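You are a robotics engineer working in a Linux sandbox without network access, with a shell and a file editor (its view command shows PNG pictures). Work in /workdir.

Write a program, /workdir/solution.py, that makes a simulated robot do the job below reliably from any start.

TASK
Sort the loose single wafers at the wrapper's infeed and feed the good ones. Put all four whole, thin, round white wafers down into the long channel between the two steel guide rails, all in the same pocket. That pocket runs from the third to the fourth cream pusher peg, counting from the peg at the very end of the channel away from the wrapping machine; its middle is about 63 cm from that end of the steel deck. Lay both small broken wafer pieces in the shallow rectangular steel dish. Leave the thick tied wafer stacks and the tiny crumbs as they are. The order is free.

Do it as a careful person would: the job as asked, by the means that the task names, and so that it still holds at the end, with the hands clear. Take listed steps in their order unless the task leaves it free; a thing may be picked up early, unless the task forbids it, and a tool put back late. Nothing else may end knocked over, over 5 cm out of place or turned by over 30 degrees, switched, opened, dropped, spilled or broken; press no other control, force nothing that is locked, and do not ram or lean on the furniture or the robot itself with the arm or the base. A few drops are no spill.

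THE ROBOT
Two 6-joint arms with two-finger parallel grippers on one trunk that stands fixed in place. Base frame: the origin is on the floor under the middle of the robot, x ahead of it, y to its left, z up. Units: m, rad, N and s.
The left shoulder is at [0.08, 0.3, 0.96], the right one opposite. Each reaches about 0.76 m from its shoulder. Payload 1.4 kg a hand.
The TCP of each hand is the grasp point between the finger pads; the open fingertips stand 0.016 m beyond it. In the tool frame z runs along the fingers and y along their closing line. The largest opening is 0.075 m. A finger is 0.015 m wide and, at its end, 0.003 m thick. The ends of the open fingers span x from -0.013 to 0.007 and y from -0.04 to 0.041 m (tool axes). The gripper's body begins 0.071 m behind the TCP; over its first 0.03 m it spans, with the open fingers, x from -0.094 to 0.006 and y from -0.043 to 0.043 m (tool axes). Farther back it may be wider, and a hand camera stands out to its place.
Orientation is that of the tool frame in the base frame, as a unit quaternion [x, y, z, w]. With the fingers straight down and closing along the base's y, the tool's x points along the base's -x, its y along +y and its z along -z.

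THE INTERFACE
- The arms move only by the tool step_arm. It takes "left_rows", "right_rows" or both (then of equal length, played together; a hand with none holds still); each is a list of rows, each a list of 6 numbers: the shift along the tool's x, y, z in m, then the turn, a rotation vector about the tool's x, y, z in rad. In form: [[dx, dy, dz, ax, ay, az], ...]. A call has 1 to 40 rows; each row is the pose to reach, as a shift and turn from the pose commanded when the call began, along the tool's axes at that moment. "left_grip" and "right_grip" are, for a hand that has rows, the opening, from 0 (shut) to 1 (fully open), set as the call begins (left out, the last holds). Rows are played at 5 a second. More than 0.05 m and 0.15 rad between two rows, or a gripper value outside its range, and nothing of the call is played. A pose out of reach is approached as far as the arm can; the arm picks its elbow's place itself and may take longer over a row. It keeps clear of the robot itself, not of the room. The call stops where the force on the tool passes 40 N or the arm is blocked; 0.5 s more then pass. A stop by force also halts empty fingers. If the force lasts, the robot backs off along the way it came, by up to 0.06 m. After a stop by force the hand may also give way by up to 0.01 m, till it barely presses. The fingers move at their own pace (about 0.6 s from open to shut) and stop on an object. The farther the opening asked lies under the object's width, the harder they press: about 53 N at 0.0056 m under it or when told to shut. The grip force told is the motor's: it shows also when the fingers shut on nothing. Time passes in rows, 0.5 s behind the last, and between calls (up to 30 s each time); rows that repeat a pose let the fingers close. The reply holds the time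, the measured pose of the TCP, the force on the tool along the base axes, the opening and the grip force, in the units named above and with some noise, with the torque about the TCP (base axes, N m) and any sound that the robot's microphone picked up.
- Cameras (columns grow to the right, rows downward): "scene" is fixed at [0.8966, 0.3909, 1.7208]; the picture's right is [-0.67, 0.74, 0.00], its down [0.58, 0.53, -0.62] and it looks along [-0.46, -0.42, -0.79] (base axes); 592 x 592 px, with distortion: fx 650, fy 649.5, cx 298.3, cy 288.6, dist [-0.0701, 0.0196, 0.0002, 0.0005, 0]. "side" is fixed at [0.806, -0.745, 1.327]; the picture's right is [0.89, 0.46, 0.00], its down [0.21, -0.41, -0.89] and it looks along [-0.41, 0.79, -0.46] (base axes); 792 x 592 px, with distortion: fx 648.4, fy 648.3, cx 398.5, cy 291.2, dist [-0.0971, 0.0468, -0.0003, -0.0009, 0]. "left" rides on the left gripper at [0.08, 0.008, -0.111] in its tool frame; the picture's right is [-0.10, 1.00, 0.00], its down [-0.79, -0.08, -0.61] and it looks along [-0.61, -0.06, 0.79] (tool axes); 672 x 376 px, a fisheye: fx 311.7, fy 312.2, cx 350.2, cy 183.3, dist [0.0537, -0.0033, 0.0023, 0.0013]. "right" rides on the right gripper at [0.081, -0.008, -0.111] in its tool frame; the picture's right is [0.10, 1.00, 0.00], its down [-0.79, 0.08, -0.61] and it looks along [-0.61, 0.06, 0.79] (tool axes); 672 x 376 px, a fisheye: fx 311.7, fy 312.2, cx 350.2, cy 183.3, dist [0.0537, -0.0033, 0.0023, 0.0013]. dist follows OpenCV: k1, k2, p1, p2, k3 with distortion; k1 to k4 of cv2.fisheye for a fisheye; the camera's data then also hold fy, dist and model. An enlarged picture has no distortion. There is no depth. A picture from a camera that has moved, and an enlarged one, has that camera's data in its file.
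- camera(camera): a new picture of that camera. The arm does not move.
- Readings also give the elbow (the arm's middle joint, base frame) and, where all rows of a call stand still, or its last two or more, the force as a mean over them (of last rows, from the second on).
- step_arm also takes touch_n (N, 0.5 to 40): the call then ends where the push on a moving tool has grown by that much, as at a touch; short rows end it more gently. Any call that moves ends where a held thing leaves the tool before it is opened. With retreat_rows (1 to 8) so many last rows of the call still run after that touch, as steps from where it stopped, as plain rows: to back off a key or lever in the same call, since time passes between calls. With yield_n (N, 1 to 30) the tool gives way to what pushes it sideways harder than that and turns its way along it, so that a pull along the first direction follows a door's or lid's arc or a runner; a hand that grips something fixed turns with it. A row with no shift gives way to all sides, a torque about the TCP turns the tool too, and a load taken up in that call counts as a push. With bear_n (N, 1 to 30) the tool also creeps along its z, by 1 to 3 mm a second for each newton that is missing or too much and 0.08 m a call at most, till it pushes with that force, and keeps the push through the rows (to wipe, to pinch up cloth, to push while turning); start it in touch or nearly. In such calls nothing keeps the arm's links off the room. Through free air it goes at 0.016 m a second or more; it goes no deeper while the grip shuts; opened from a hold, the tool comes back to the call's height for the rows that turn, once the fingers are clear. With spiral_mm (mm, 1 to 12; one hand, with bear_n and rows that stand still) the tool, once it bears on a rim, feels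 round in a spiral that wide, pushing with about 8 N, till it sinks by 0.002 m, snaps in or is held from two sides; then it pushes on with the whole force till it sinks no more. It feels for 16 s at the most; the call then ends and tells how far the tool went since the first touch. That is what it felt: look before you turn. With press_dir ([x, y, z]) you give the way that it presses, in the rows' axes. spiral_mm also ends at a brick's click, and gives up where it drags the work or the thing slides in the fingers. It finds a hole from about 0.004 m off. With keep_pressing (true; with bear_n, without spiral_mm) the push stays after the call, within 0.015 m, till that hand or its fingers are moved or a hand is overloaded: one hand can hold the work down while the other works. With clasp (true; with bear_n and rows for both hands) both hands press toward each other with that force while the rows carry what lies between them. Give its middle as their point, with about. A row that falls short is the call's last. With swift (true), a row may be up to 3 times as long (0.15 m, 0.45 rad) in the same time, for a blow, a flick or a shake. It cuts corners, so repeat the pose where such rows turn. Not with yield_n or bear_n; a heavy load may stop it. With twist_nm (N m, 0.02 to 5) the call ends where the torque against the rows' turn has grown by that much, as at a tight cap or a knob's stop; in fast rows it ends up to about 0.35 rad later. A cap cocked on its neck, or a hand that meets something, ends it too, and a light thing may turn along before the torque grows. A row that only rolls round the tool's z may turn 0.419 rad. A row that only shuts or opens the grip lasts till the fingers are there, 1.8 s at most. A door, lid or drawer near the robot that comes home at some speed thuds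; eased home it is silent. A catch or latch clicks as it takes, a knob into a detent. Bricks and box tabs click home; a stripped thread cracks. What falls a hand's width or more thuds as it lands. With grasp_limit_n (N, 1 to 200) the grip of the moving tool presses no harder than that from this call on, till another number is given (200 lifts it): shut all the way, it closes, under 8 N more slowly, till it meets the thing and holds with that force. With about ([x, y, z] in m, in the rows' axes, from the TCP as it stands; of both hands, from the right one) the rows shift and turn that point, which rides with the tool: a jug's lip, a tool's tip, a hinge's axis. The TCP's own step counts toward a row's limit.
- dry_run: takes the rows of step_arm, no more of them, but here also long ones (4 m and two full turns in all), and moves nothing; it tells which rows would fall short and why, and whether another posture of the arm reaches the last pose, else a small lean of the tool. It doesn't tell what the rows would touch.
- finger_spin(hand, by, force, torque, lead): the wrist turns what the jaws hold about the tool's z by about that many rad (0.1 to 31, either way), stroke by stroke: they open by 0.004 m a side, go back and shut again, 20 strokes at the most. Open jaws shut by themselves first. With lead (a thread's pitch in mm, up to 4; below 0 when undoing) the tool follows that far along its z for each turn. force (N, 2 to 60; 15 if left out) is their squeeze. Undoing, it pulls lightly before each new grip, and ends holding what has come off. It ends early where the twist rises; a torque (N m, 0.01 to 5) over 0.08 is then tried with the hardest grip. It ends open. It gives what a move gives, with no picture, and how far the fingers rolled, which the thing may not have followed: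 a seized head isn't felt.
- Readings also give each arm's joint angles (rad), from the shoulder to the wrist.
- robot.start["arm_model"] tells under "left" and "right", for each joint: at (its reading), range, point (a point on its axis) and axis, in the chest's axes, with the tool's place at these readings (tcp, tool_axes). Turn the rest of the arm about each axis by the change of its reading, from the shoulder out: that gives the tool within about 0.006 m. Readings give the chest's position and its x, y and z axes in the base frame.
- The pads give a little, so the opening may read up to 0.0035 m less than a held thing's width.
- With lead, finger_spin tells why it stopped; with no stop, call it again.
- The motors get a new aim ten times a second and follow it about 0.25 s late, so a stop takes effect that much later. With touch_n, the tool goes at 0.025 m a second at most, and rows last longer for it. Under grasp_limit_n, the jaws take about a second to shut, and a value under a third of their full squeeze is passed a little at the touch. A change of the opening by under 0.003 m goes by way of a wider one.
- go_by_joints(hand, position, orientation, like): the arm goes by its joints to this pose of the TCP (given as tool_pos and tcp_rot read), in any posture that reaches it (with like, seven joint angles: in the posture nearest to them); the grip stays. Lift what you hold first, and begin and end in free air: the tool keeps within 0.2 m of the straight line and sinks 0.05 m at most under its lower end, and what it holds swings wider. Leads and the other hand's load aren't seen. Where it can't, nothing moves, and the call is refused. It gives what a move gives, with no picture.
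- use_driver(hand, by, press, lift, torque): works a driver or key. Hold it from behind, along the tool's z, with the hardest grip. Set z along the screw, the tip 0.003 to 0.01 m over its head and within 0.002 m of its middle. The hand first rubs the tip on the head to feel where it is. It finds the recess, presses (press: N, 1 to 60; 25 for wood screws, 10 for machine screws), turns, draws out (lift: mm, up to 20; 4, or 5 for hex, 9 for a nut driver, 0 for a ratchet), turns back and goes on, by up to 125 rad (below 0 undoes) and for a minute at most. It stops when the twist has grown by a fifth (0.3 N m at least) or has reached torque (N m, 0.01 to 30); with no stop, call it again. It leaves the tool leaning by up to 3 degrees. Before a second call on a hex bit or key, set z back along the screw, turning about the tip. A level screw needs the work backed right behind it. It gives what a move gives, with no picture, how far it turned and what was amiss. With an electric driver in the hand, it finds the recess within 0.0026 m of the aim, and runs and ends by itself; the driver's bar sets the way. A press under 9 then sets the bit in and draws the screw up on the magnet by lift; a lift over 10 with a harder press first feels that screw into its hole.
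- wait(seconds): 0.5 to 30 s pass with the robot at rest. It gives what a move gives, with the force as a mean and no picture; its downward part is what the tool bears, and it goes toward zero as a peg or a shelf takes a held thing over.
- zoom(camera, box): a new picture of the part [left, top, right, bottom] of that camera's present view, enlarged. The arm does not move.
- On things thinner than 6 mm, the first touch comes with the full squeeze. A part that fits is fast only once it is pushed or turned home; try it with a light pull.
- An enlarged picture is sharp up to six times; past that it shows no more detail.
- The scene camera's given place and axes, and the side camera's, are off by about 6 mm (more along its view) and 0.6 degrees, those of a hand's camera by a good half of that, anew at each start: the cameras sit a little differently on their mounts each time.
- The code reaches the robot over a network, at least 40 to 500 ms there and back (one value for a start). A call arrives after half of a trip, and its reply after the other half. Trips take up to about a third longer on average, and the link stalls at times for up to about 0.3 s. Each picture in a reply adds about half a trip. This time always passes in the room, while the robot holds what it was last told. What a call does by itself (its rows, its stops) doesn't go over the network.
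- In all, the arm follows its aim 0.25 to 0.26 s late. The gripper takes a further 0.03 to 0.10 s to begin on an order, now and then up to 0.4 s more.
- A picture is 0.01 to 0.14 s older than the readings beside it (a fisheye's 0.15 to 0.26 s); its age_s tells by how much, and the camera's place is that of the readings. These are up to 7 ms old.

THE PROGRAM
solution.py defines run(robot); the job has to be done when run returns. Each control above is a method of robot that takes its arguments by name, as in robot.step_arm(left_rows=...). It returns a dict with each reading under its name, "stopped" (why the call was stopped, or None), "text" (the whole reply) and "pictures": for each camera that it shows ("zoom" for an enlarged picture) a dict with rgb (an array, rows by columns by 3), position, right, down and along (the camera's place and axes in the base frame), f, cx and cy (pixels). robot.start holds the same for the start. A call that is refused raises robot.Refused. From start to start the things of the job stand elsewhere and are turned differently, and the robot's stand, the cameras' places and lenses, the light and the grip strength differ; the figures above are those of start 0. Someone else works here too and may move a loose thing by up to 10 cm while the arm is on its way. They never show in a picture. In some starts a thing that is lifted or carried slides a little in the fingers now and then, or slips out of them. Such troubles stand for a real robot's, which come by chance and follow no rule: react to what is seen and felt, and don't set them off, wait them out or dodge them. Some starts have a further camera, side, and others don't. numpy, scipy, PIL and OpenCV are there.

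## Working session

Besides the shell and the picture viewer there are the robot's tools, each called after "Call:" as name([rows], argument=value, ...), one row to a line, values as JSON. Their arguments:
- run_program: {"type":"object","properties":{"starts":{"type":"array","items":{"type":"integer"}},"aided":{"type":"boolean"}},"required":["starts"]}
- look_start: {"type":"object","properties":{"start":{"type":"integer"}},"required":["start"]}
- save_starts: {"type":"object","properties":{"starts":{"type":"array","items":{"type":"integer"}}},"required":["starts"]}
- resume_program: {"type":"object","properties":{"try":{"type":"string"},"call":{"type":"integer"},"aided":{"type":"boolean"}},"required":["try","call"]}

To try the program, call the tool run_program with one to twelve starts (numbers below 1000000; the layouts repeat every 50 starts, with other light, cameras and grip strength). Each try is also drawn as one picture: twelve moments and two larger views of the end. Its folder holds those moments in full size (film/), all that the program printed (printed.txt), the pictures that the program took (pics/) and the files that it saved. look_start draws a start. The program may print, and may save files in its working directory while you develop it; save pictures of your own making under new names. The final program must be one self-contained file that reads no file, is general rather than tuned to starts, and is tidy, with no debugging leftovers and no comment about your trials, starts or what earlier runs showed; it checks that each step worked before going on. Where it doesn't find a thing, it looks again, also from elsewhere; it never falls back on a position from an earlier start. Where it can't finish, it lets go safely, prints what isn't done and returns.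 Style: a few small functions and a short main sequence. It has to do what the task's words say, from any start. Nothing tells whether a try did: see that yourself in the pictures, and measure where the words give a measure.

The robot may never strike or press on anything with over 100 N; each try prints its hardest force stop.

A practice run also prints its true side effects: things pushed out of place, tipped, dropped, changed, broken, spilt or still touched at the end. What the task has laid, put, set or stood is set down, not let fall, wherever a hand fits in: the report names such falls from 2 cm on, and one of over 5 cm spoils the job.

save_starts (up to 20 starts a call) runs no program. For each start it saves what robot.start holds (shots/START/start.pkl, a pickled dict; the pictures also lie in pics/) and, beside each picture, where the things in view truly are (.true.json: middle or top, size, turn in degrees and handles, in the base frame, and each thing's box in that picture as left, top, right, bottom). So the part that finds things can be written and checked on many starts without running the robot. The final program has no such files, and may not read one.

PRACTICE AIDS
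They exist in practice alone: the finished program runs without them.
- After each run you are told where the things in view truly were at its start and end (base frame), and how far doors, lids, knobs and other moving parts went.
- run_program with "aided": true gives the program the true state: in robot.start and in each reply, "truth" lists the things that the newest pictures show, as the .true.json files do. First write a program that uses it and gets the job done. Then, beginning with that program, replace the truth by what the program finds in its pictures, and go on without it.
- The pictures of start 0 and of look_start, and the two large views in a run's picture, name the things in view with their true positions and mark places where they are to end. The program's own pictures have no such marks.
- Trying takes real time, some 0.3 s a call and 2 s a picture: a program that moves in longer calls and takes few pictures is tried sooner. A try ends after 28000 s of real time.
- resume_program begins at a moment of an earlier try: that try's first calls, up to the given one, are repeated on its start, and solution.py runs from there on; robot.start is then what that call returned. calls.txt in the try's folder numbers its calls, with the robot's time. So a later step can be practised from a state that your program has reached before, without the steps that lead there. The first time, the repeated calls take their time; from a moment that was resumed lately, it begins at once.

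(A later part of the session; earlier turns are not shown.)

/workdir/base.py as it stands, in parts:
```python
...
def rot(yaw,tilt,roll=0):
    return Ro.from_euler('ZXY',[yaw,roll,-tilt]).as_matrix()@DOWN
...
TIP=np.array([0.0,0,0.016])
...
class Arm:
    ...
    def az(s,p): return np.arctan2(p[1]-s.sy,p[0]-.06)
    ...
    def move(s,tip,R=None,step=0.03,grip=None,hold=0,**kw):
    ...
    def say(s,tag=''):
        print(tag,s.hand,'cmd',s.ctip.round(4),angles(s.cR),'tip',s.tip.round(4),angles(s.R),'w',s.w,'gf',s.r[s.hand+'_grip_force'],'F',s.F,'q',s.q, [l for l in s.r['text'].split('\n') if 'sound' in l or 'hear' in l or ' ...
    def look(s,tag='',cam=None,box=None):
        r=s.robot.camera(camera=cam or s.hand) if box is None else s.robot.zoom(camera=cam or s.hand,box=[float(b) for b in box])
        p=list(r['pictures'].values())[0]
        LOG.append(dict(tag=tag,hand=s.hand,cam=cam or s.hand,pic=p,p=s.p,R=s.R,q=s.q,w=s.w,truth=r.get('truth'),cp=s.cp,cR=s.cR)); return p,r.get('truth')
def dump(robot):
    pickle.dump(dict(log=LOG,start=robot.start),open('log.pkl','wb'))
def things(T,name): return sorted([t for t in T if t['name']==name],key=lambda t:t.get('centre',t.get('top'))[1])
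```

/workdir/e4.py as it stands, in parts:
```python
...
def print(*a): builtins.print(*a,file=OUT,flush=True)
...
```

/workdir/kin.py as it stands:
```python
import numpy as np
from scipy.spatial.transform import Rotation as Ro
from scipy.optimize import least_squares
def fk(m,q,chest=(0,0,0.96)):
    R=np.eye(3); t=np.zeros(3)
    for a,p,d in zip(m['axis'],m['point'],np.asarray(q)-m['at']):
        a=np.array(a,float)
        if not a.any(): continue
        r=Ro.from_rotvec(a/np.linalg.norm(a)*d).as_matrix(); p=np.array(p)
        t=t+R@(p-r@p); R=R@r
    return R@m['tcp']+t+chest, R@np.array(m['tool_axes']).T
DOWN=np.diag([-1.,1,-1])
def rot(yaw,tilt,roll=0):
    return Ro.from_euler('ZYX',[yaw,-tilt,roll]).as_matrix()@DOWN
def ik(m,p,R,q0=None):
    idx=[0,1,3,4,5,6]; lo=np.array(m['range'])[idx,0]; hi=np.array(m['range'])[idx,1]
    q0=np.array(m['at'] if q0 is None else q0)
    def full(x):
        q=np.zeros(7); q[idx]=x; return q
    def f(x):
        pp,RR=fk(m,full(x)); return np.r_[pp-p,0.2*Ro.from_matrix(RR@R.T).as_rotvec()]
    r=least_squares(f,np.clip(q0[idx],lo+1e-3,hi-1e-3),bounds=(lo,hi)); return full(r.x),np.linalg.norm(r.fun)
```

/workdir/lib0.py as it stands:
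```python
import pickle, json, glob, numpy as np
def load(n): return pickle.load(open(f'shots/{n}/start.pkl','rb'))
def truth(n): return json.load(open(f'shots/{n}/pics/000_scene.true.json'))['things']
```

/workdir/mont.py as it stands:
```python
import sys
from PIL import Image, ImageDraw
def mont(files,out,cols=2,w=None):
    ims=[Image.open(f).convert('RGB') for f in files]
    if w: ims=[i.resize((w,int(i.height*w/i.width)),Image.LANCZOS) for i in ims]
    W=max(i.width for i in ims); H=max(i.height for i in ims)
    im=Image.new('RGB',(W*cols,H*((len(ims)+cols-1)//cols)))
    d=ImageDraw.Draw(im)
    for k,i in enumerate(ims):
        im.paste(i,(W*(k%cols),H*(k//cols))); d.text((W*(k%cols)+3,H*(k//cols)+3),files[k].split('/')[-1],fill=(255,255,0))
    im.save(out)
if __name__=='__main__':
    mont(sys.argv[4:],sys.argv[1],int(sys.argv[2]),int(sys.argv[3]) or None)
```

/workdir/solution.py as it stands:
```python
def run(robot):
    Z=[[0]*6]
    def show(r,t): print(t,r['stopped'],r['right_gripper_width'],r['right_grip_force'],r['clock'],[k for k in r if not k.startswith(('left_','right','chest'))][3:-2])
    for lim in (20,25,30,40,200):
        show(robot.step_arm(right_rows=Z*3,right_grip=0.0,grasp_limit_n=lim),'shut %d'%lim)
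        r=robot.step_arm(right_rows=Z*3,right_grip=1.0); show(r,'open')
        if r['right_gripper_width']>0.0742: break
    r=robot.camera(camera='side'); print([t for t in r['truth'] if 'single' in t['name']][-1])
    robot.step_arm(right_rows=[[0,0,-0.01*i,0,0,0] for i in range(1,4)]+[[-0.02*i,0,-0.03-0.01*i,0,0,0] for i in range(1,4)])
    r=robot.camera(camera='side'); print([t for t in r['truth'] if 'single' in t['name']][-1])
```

View /workdir/my/o1.png

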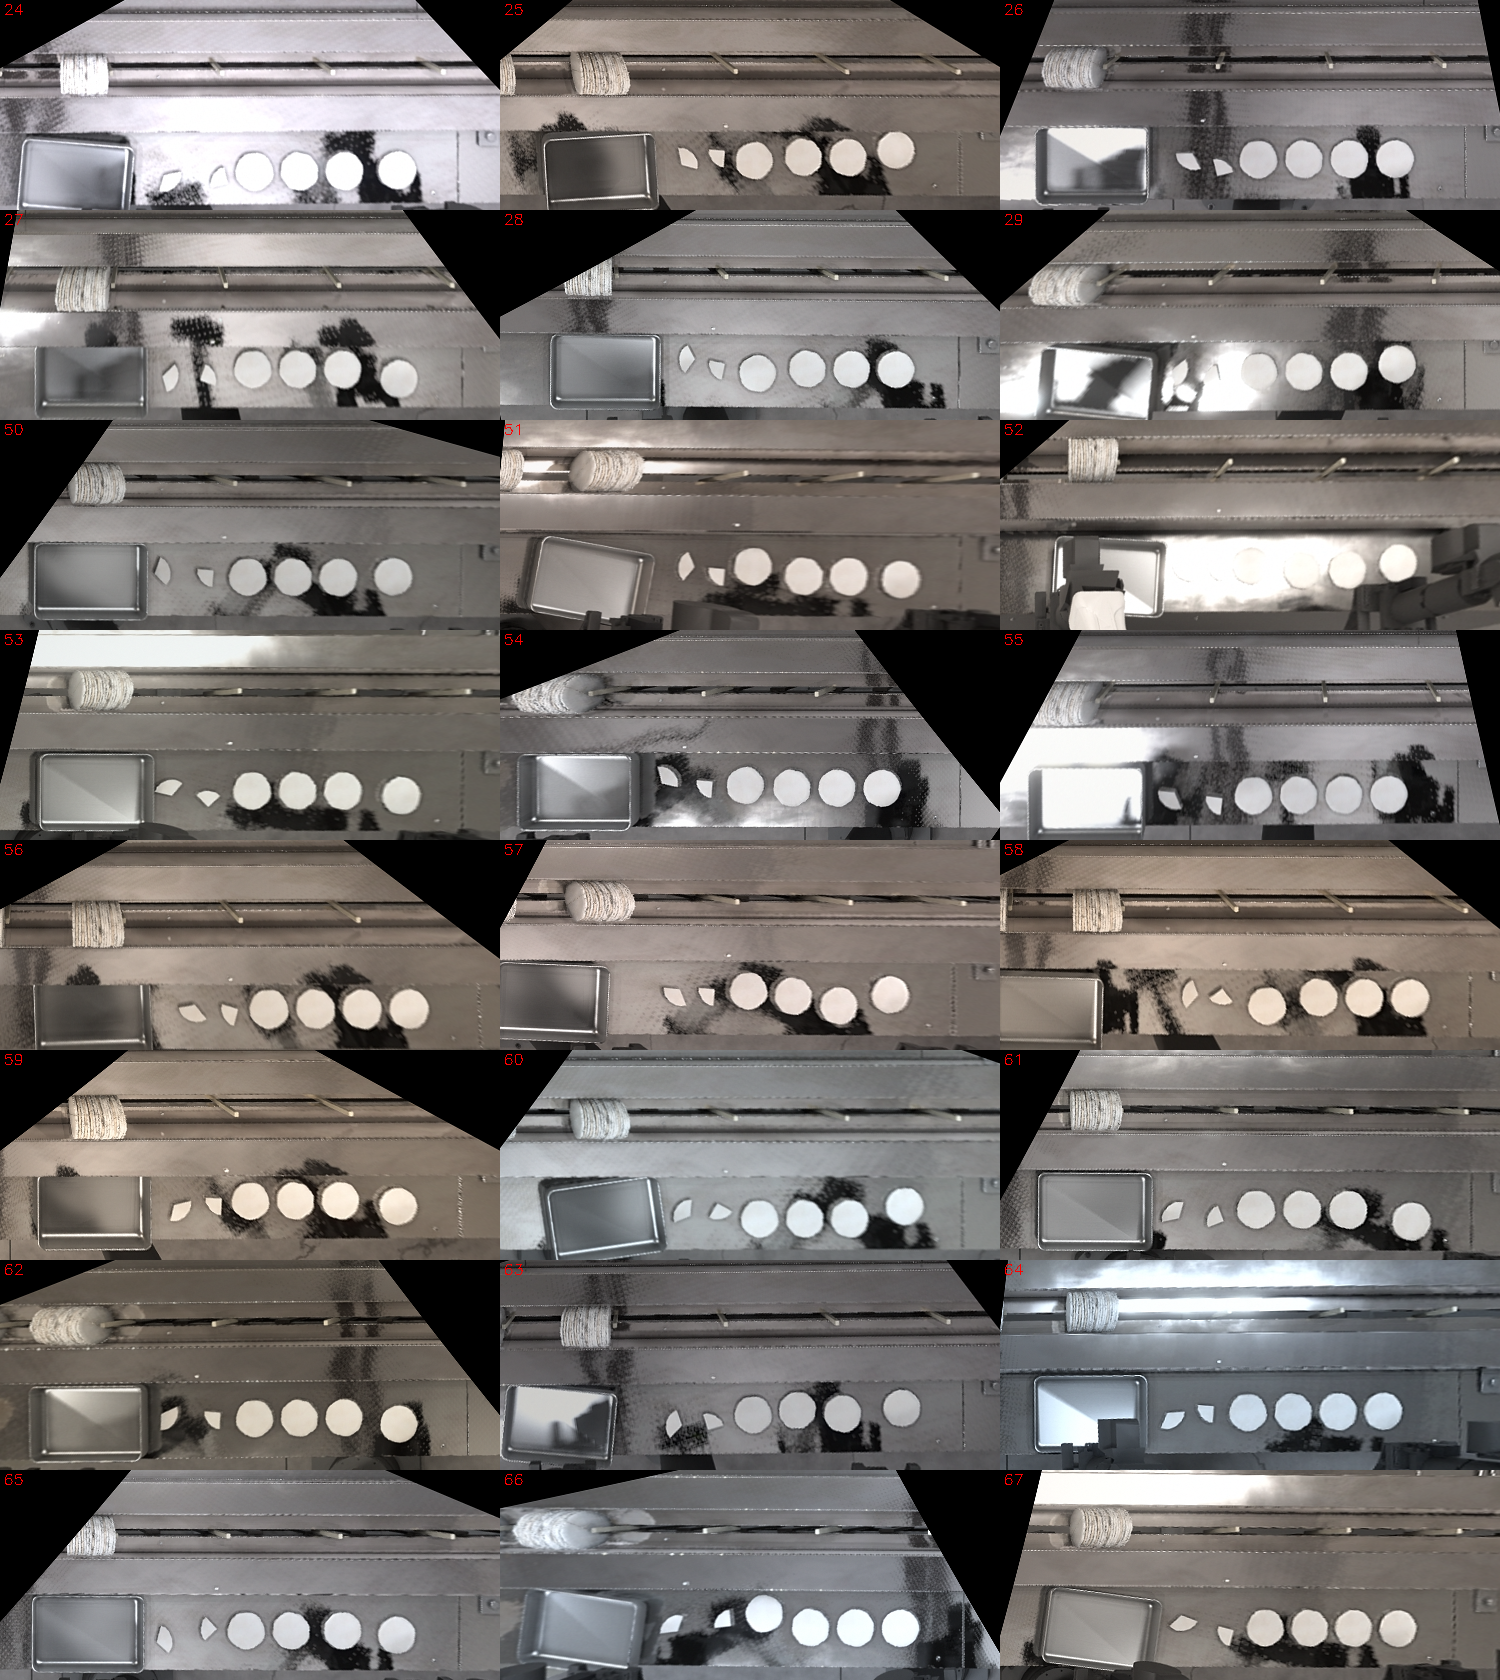

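View /workdir/my/o2.png

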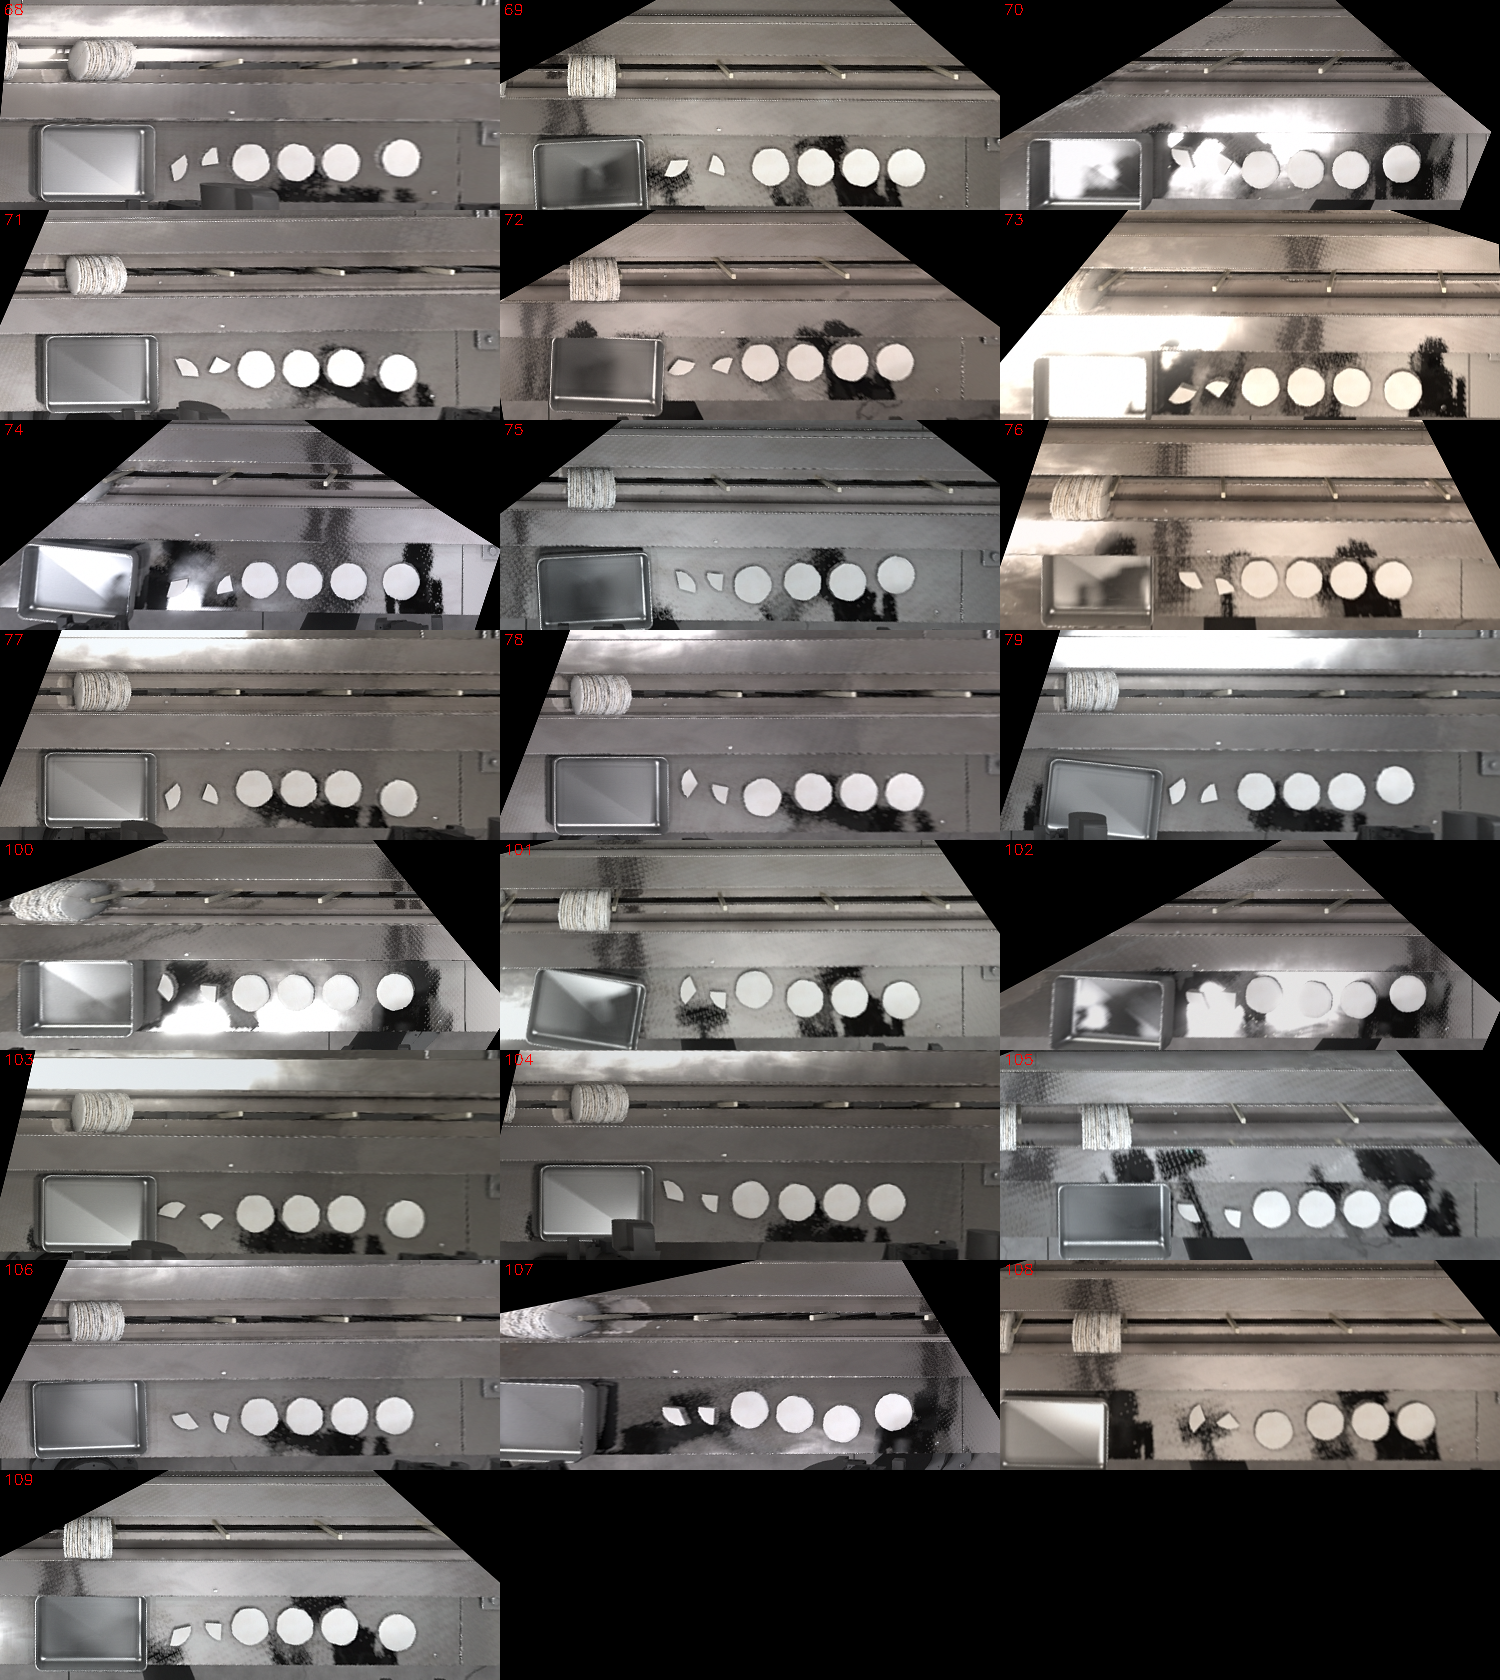

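```bash
cd /workdir; cat > k2.py <<'E'
from kin import *
from lib0 import *
from cam import *
s=load(0); m=s['arm_model']['right']
def rot3(yaw,tilt,roll=0,spin=0): return Ro.from_euler('ZXY',[yaw,roll,-tilt]).as_matrix()@DOWN@Ro.from_rotvec([0,0,spin]).as_matrix()
D=np.radians
for p,a in [((0.42,-0.3,1.05),(0,0)),((0.45,-0.3,1.08),(0,10)),((0.5,-0.3,1.12),(0,20)),((0.45,-0.3,1.15),(0,20)),((0.40,-0.3,1.15),(0,15)),((0.35,-0.3,1.1),(0,0)),((0.35,-0.3,1.12),(0,10)),((0.42,-0.1,1.08),(0,15)),((0.45,-0.45,1.08),(-20,15)),((0.55,-0.3,1.15),(0,35))]:
    R=rot3(D(a[0]),D(a[1])); q,e=ik(m,np.array(p),R)
    print(p,a,q.round(2),round(e,4),'cam',(p+R@[0.08,0,-0.111]).round(3))
E
python3 k2.py; python3 mont.py my/m.png 4 400 $(for n in 52 53 54 55 56 57 58 59 60 61 62 63; do echo shots/$n/pics/000_right.png shots/$n/pics/000_left.png; done)
```

```text
(0.42, -0.3, 1.05) (0, 0) [0.   0.43 0.   1.06 1.54 1.57 0.  ] 0.028 cam [ 0.34  -0.3    1.161]
(0.45, -0.3, 1.08) (0, 10) [0.   0.46 0.   0.87 1.54 1.57 0.  ] 0.0233 cam [ 0.352 -0.3    1.175]
(0.5, -0.3, 1.12) (0, 20) [0.   0.58 0.   0.56 1.54 1.57 0.  ] 0.0302 cam [ 0.387 -0.3    1.197]
(0.45, -0.3, 1.15) (0, 20) [0.   0.37 0.   0.75 1.54 1.57 0.  ] 0.0325 cam [ 0.337 -0.3    1.227]
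(0.4, -0.3, 1.15) (0, 15) [0.   0.2  0.   0.99 1.54 1.57 0.  ] 0.0383 cam [ 0.294 -0.3    1.237]
(0.35, -0.3, 1.1) (0, 0) [0.   0.13 0.   1.3  1.54 1.57 0.  ] 0.0455 cam [ 0.27  -0.3    1.211]
(0.35, -0.3, 1.12) (0, 10) [0.   0.07 0.   1.24 1.54 1.57 0.  ] 0.0304 cam [ 0.252 -0.3    1.215]
(0.42, -0.1, 1.08) (0, 15) [0.51 0.52 0.   0.78 1.54 1.69 0.49] 0.0186 cam [ 0.314 -0.1    1.167]
(0.45, -0.45, 1.08) (-20, 15) [-0.37  0.56  0.    0.72  1.54  1.57 -0.02] 0.0171 cam [ 0.35  -0.414  1.167]
(0.55, -0.3, 1.15) (0, 35) [0.   0.71 0.   0.24 1.49 1.57 0.  ] 0.0241 cam [ 0.421 -0.3    1.195]
```

View /workdir/my/m.png

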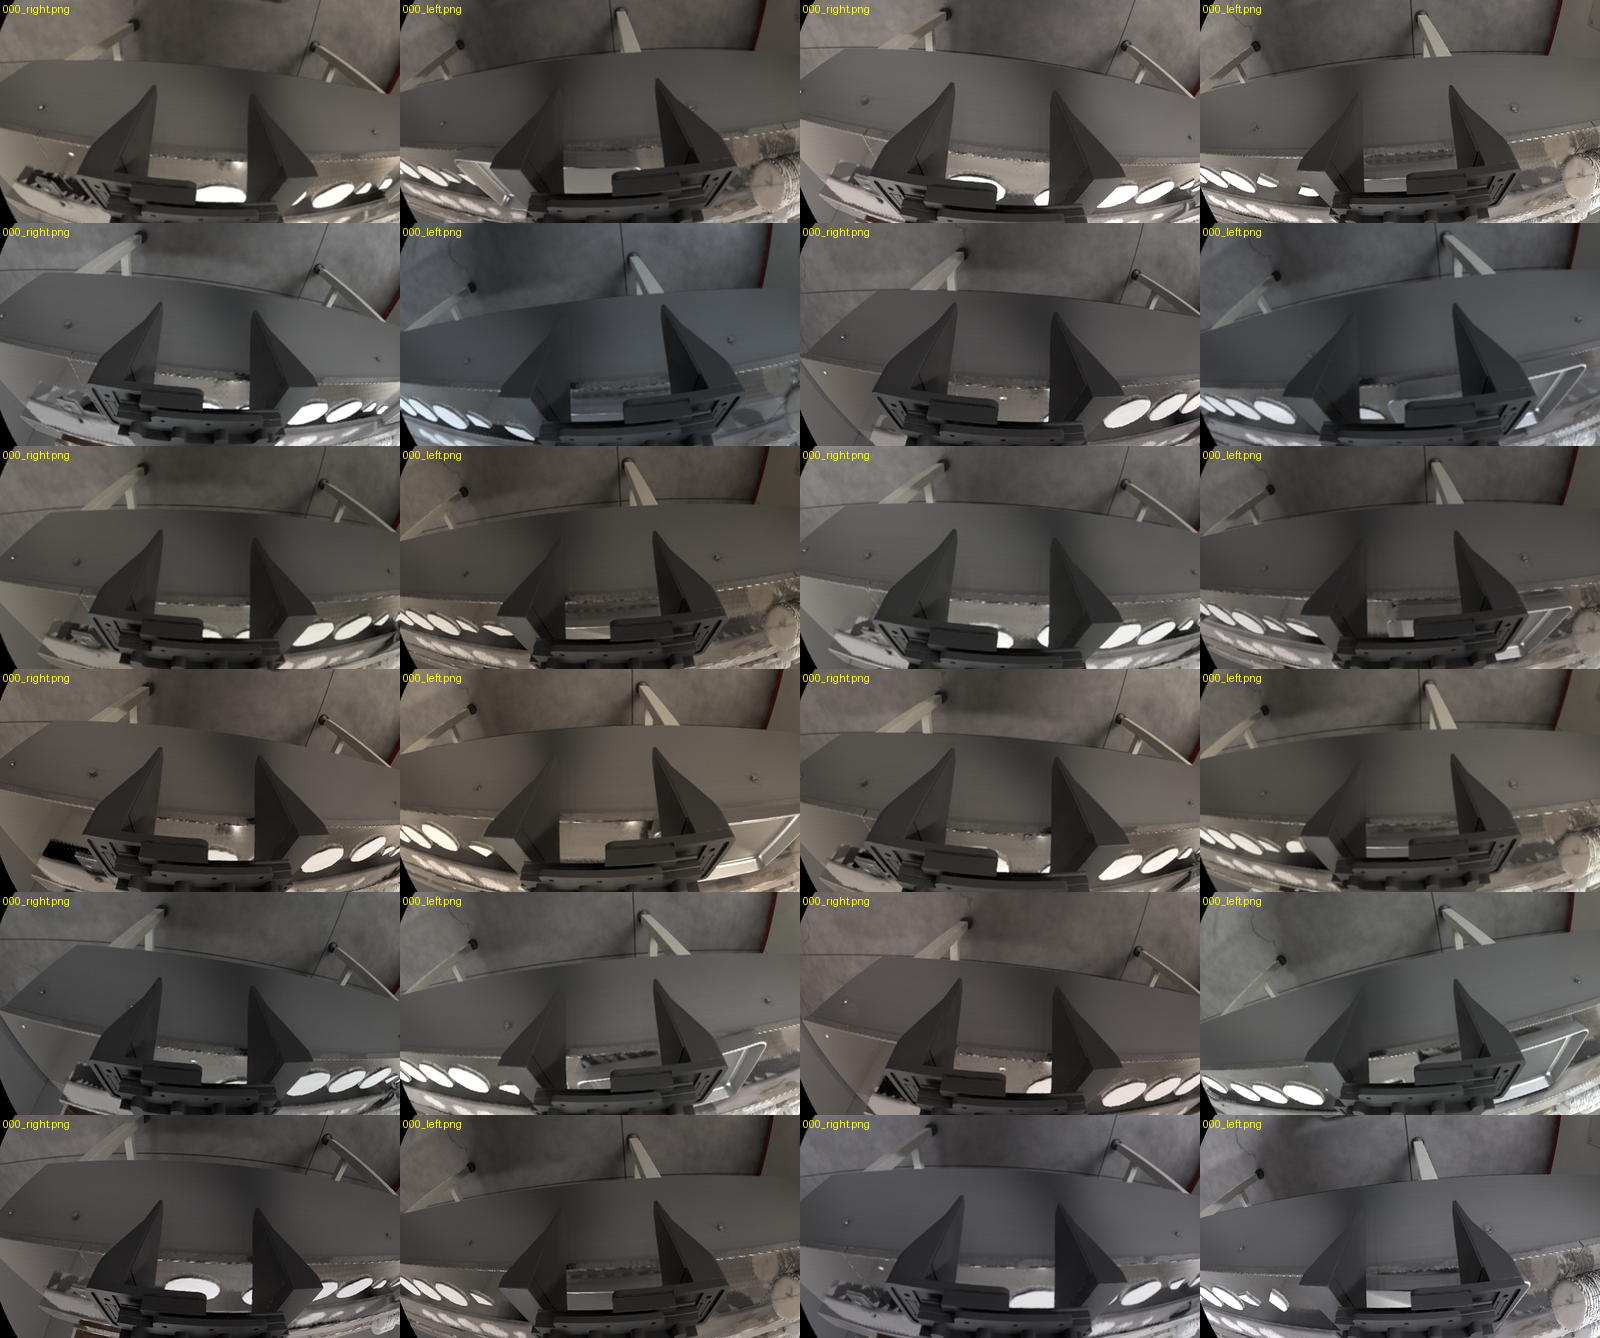

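```bash
cd /workdir; cat > reach.py <<'E'
def slack(sy,p,R):
    b=p-0.0438*R[:,0]-0.1665*R[:,2]-[0.06,sy,0.96]
    out=np.array([b[0],b[1],0])/np.hypot(b[0],b[1])
    link=np.arctan2(R[2,2],R[:,2]@out)
    w=np.array([b@out-0.02-0.074*np.cos(link),b[2]-0.074*np.sin(link)]); r=np.linalg.norm(w)
    if r>0.515: return 0.516-r,0
    fore=np.arctan2(w[1],w[0])-np.arccos((0.252**2+r*r-0.264**2)/(2*0.252*r))
    return 0.516-r,1.778-(fore-link)
def least_tilt(a,tip,yaw,lo=0):
    for t in range(lo,80):
        R=rot(yaw,D(t)); s=slack(a.sy,np.array(tip)-R@TIP,R)
        if s[0]>0.008 and s[1]>0.06: return t
E
cat > e6.py <<'E'
OUT=open('out.txt','w')
import builtins
def print(*a): builtins.print(*a,file=OUT,flush=True)
TIP[:]=[0.01,0.0,0.016]
def go(a,tag,tip,yaw,lo,grip=1):
    t=least_tilt(a,tip,yaw,lo)
    if t is None or t>60: print('skip',tag); return
    a.move(tip,rot(yaw,D(t)),hold=2,grip=grip,step=0.045); a.say(tag); a.look(tag)
def run(robot):
    r,l=Arm(robot,'right'),Arm(robot,'left'); x0=r.p[0]
    T=robot.start['truth']; W=[np.array(t['centre']) for t in things(T,'single sago wafer')]; P=[np.array(t['centre']) for t in things(T,'broken wafer')]
    for a in (r,l): a.move(a.tip+[0,0,0.12],rot(0,D(15)),step=0.045)
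    go(r,'r0',[x0+.02,-0.2,1.03],0,15)
    go(r,'r1',[x0+.05,-0.2,1.10],0,20)
    go(r,'r2',[x0+.12,-0.42,1.12],0,30)
    go(r,'r3',[x0+.12,-0.2,1.12],0,30)
    for i,w in enumerate(W):
        y=r.az(w)*.5; go(r,'rw%d'%i,w+rot(y,0)@[0.02,0,0]+[0,0,0.05],y,25)
    go(r,'rp',[x0+.02,-0.3,1.03],0,15)
    go(l,'l0',[x0+.02,0.2,1.03],0,15)
    go(l,'l1',[x0+.05,0.2,1.10],0,20)
    go(l,'l3',[x0+.12,0.15,1.12],0,30)
    for i,w in enumerate(P+W[-1:]):
        y=l.az(w)*.5; go(l,'lw%d'%i,w+rot(y,0)@[0.02,0,0]+[0,0,0.05],y,25)
    dump(robot)
E
cat base.py reach.py e6.py > solution.py
```

```text
(no output)
```

Call:
run_program(starts=[52,55], aided=true)

```text
start 52: the program ran to its end; ended at 30 s after 32 calls; force stops 0; side effects: none; picture: runs/015_start52/film.png
truly, at the start (base frame, m): broken wafer middle [0.453, -0.006, 0.882], turned 90.0 degrees; wafer dish top [0.437, 0.212, 0.883], turned -93.0 degrees; broken wafer middle [0.452, 0.057, 0.882], turned 90.0 degrees; single sago wafer middle [0.465, -0.078, 0.882], turned 99.0 degrees; tail feed pocket top [0.65, -0.123, 0.88], turned 90.0 degrees; single sago wafer middle [0.455, -0.18, 0.882], turned 90.0 degrees; single sago wafer middle [0.455, -0.27, 0.882], turned 90.0 degrees; single sago wafer middle [0.468, -0.371, 0.882], turned -25.0 degrees; steel wafer dish middle [0.437, 0.212, 0.892], turned -93.0 degrees; medium tied wafer stack middle [0.45, 0.55, 0.917], turned 90.0 degrees; chain pusher middle [0.65, -0.23, 0.882], slid to -0.0 (shut -0.104, open 0.004); fanned tied wafer stack middle [0.65, 0.254, 0.916], turned 90.0 degrees; chain pusher middle [0.65, 0.2, 0.882], slid to -0.0 (shut -0.104, open 0.004); chain pusher middle [0.65, 0.415, 0.882], slid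 to -0.0 (shut -0.104, open 0.004); chain pusher middle [0.65, -0.445, 0.882], slid to -0.0 (shut -0.104, open 0.004); long tied wafer stack middle [0.65, 0.467, 0.916], turned 90.0 degrees
truly, at the end (base frame, m): broken wafer middle [0.453, -0.006, 0.882], turned 90.0 degrees; wafer dish top [0.437, 0.212, 0.883], turned -93.0 degrees; broken wafer middle [0.452, 0.057, 0.882], turned 90.0 degrees; single sago wafer middle [0.465, -0.078, 0.882], turned 99.0 degrees; tail feed pocket top [0.65, -0.123, 0.88], turned 90.0 degrees; single sago wafer middle [0.455, -0.18, 0.882], turned 90.0 degrees; single sago wafer middle [0.455, -0.27, 0.882], turned 90.0 degrees; single sago wafer middle [0.468, -0.371, 0.882], turned -25.0 degrees; wafer crumb middle [0.552, 0.012, 0.926], turned 95.0 degrees; chain pusher middle [0.65, -0.015, 0.882], slid to -0.0 (shut -0.104, open 0.004); chain pusher middle [0.65, -0.23, 0.882], slid to -0.0 (shut -0.104, open 0.004); steel wafer dish middle [0.437, 0.212, 0.892], turned -93.0 degrees; chain pusher middle [0.65, 0.2, 0.882], slid to -0.0 (shut -0.104, open 0.004); chain pusher middle [0.65, -0.445, 0.882], slid to -0.0 (shut -0.104, open 0.004); fanned tied wafer stack middle [0.65, 0.254, 0.916], turned 90.0 degrees; long tied wafer stack middle [0.85, -0.17, 0.917], turned 102.0 degrees
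truly, parts that move: chain pusher slides from -104 (shut) to 4 (open) mm: -0 at the start, -0 to -0 on the way, -0 at the end; chain pusher slides from -95 (shut) to 13 (open) mm: -0 at the start, -0 to -0 on the way, -0 at the end; sliding guide rail slides from 0 (shut) to 30 (open) mm: 0 at the start, 0 to 0 on the way, 0 at the end

start 55: the program ran to its end; ended at 36 s after 32 calls; force stops 0; side effects: none; picture: runs/015_start55/film.png
truly, at the start (base frame, m): broken wafer middle [0.518, 0.138, 0.882], turned 88.0 degrees; wafer dish top [0.537, 0.38, 0.883], turned 90.0 degrees; broken wafer middle [0.529, 0.225, 0.882], turned 90.0 degrees; single sago wafer middle [0.537, 0.06, 0.882], turned 90.0 degrees; tail feed pocket top [0.75, 0.027, 0.88], turned 90.0 degrees; single sago wafer middle [0.537, -0.03, 0.882], turned 90.0 degrees; single sago wafer middle [0.537, -0.12, 0.882], turned 90.0 degrees; single sago wafer middle [0.537, -0.21, 0.882], turned 90.0 degrees; steel wafer dish middle [0.537, 0.38, 0.892], turned 90.0 degrees; chain pusher middle [0.75, -0.295, 0.882], slid to -0.0 (shut -0.104, open 0.004); chain pusher middle [0.75, 0.35, 0.882], slid to -0.0 (shut -0.104, open 0.004); fanned tied wafer stack middle [0.75, 0.404, 0.916], turned 90.0 degrees; chain pusher middle [0.75, 0.135, 0.882], slid to -0.0 (shut -0.104, open 0.004); chain pusher middle [0.75, -0.08, 0.882], slid to -0.0 (shut -0.104, open 0.004); medium tied wafer stack middle [0.55, 0.7, 0.917], turned 90.0 degrees; sliding guide rail middle [0.823, 0.387, 0.903], slid to 0.0 (shut 0.0, open 0.03)
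truly, at the end (base frame, m): broken wafer middle [0.518, 0.138, 0.882], turned 88.0 degrees; wafer dish top [0.537, 0.38, 0.883], turned 90.0 degrees; broken wafer middle [0.529, 0.225, 0.882], turned 90.0 degrees; single sago wafer middle [0.537, 0.06, 0.882], turned 90.0 degrees; tail feed pocket top [0.75, 0.027, 0.88], turned 90.0 degrees; single sago wafer middle [0.537, -0.03, 0.882], turned 90.0 degrees; single sago wafer middle [0.537, -0.12, 0.882], turned 90.0 degrees; single sago wafer middle [0.544, -0.297, 0.882], turned 89.0 degrees; chain pusher middle [0.75, 0.135, 0.882], slid to -0.0 (shut -0.104, open 0.004); chain pusher middle [0.75, -0.08, 0.882], slid to -0.0 (shut -0.104, open 0.004); steel wafer dish middle [0.537, 0.38, 0.892], turned 90.0 degrees; chain pusher middle [0.75, -0.295, 0.882], slid to -0.0 (shut -0.104, open 0.004); chain pusher middle [0.75, 0.35, 0.882], slid to -0.0 (shut -0.104, open 0.004); fanned tied wafer stack middle [0.75, 0.404, 0.916], turned 90.0 degrees; long tied wafer stack middle [0.95, -0.02, 0.917], turned 102.0 degrees; sliding guide rail middle [0.823, 0.387, 0.903], slid to 0.0 (shut 0.0, open 0.03)
truly, parts that move: chain pusher slides from -104 (shut) to 4 (open) mm: -0 at the start, -0 to -0 on the way, -0 at the end; sliding guide rail slides from 0 (shut) to 30 (open) mm: 0 at the start, 0 to 0 on the way, 0 at the end; chain pusher slides from -95 (shut) to 13 (open) mm: -0 at the start, -0 to -0 on the way, -0 at the end
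```

```bash
cd /workdir
cat > lm.py <<'E'
import pickle,sys,cv2,numpy as np
from PIL import Image
def logm(d,out,cols=3,tags=None,scale=1.0):
    L=pickle.load(open(d+'/log.pkl','rb'))['log']; ims=[]
    for e in L:
        if tags and e['tag'] not in tags: continue
        im=cv2.resize(e['pic']['rgb'][::-1,::-1].copy(),(int(672*scale),int(376*scale)),interpolation=cv2.INTER_AREA); cv2.putText(im,str(e['tag']),(3,14),0,0.5,(255,255,0),1); ims.append(im)
    ims+=[ims[0]*0]*(-len(ims)%cols)
    Image.fromarray(np.vstack([np.hstack(ims[i:i+cols]) for i in range(0,len(ims),cols)])).save(out)
if __name__=='__main__': logm(sys.argv[1],'my/m.png',3,sys.argv[3:] or None,float(sys.argv[2]))
E
python3 lm.py runs/015_start52 0.85; cut -c1-150 runs/015_start52/out.txt
```

```text
r0 right cmd [ 0.3275 -0.2     1.03  ] [-0. 15.  0.] tip [ 0.3259 -0.2002  1.0295] [ 0.3 15.2  0.4] w 0.075 gf 0.1 F [-3.5, -2.1, -3.4] q [0.349 0.026
r1 right cmd [ 0.3575 -0.2     1.1   ] [-0. 25.  0.] tip [ 0.3574 -0.2005  1.1003] [-0.3 25.   0.3] w 0.075 gf 0.1 F [1.2, -0.6, 0.3] q [0.351 0.087 0
r2 right cmd [ 0.4275 -0.42    1.12  ] [-0. 32.  0.] tip [ 0.4282 -0.4232  1.1212] [-0.5 32.3 -0.5] w 0.075 gf 0.0 F [-0.2, 0.8, 0.4] q [-0.367  0.323
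r3 right cmd [ 0.4275 -0.2     1.12  ] [-0. 32.  0.] tip [ 0.4268 -0.2018  1.1239] [ 0.2 32.3  0.3] w 0.075 gf 0.0 F [-4.3, -1.4, -4.6] q [0.298 0.281
rw0 right cmd [ 0.4481 -0.3693  0.932 ] [-4.9 25.   0. ] tip [ 0.4467 -0.369   0.9375] [-5.  25.7 -0.3] w 0.075 gf 0.0 F [-0.6, 0.0, 0.5] q [-0.182  0
rw1 right cmd [ 0.435  -0.2708  0.932 ] [ 2.2 25.   0. ] tip [ 0.4353 -0.2672  0.9309] [ 2.6 24.6  0.5] w 0.075 gf 0.1 F [3.9, -0.1, -0.1] q [0.086 0.
rw2 right cmd [ 0.4352 -0.1829  0.932 ] [ 8.4 25.   0. ] tip [ 0.4337 -0.1815  0.9328] [ 8.7 25.3  0.5] w 0.075 gf 0.1 F [-2.7, -2.0, 0.0] q [0.316 0.
rw3 right cmd [ 0.4456 -0.083   0.932 ] [14.4 25.  -0. ] tip [ 0.4457 -0.0829  0.9342] [14.6 25.4  0.4] w 0.075 gf 0.0 F [-4.7, -3.9, -1.5] q [0.529 0
rp right cmd [ 0.3275 -0.3     1.03  ] [-0. 15.  0.] tip [ 0.3283 -0.3015  1.0258] [-0.2 14.5 -0.3] w 0.075 gf 0.0 F [0.0, 0.1, -2.3] q [-0.002 -0.028
l0 left cmd [0.3275 0.2    1.03  ] [-0. 15.  0.] tip [0.3261 0.1989 1.0292] [-0.4 14.9 -0.4] w 0.0752 gf 0.0 F [-3.7, 0.9, -3.2] q [0.353 0.028 0.    
l1 left cmd [0.3575 0.2    1.1   ] [-0. 25.  0.] tip [0.3571 0.2002 1.1   ] [ 0.4 25.1 -0.3] w 0.0752 gf 0.2 F [-3.5, 2.1, -3.5] q [0.353 0.084 0.    
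l3 left cmd [0.4275 0.15   1.12  ] [-0. 34.  0.] tip [0.4261 0.1522 1.1191] [-0.1 33.6  0. ] w 0.0752 gf 0.1 F [-1.3, 2.1, -1.3] q [0.445 0.333 0.    
lw0 left cmd [4.341e-01 5.000e-04 9.320e-01] [-19.  25.   0.] tip [0.4325 0.0052 0.9339] [-18.1  24.8   0.1] w 0.0752 gf 0.0 F [-3.3, 3.9, -2.3] q [0.
lw1 left cmd [0.4328 0.0625 0.932 ] [-15.9  25.    0. ] tip [0.433  0.0624 0.9286] [-15.7  24.6   0.2] w 0.0752 gf 0.0 F [4.3, -4.0, 1.6] q [0.588 0.4
lw2 left cmd [ 0.4464 -0.0707  0.932 ] [-21.5  27.    0. ] tip [ 0.4484 -0.0736  0.9411] [-21.7  28.1  -0.7] w 0.0752 gf 0.0 F [3.3, -2.6, 3.3] q [0.7
```

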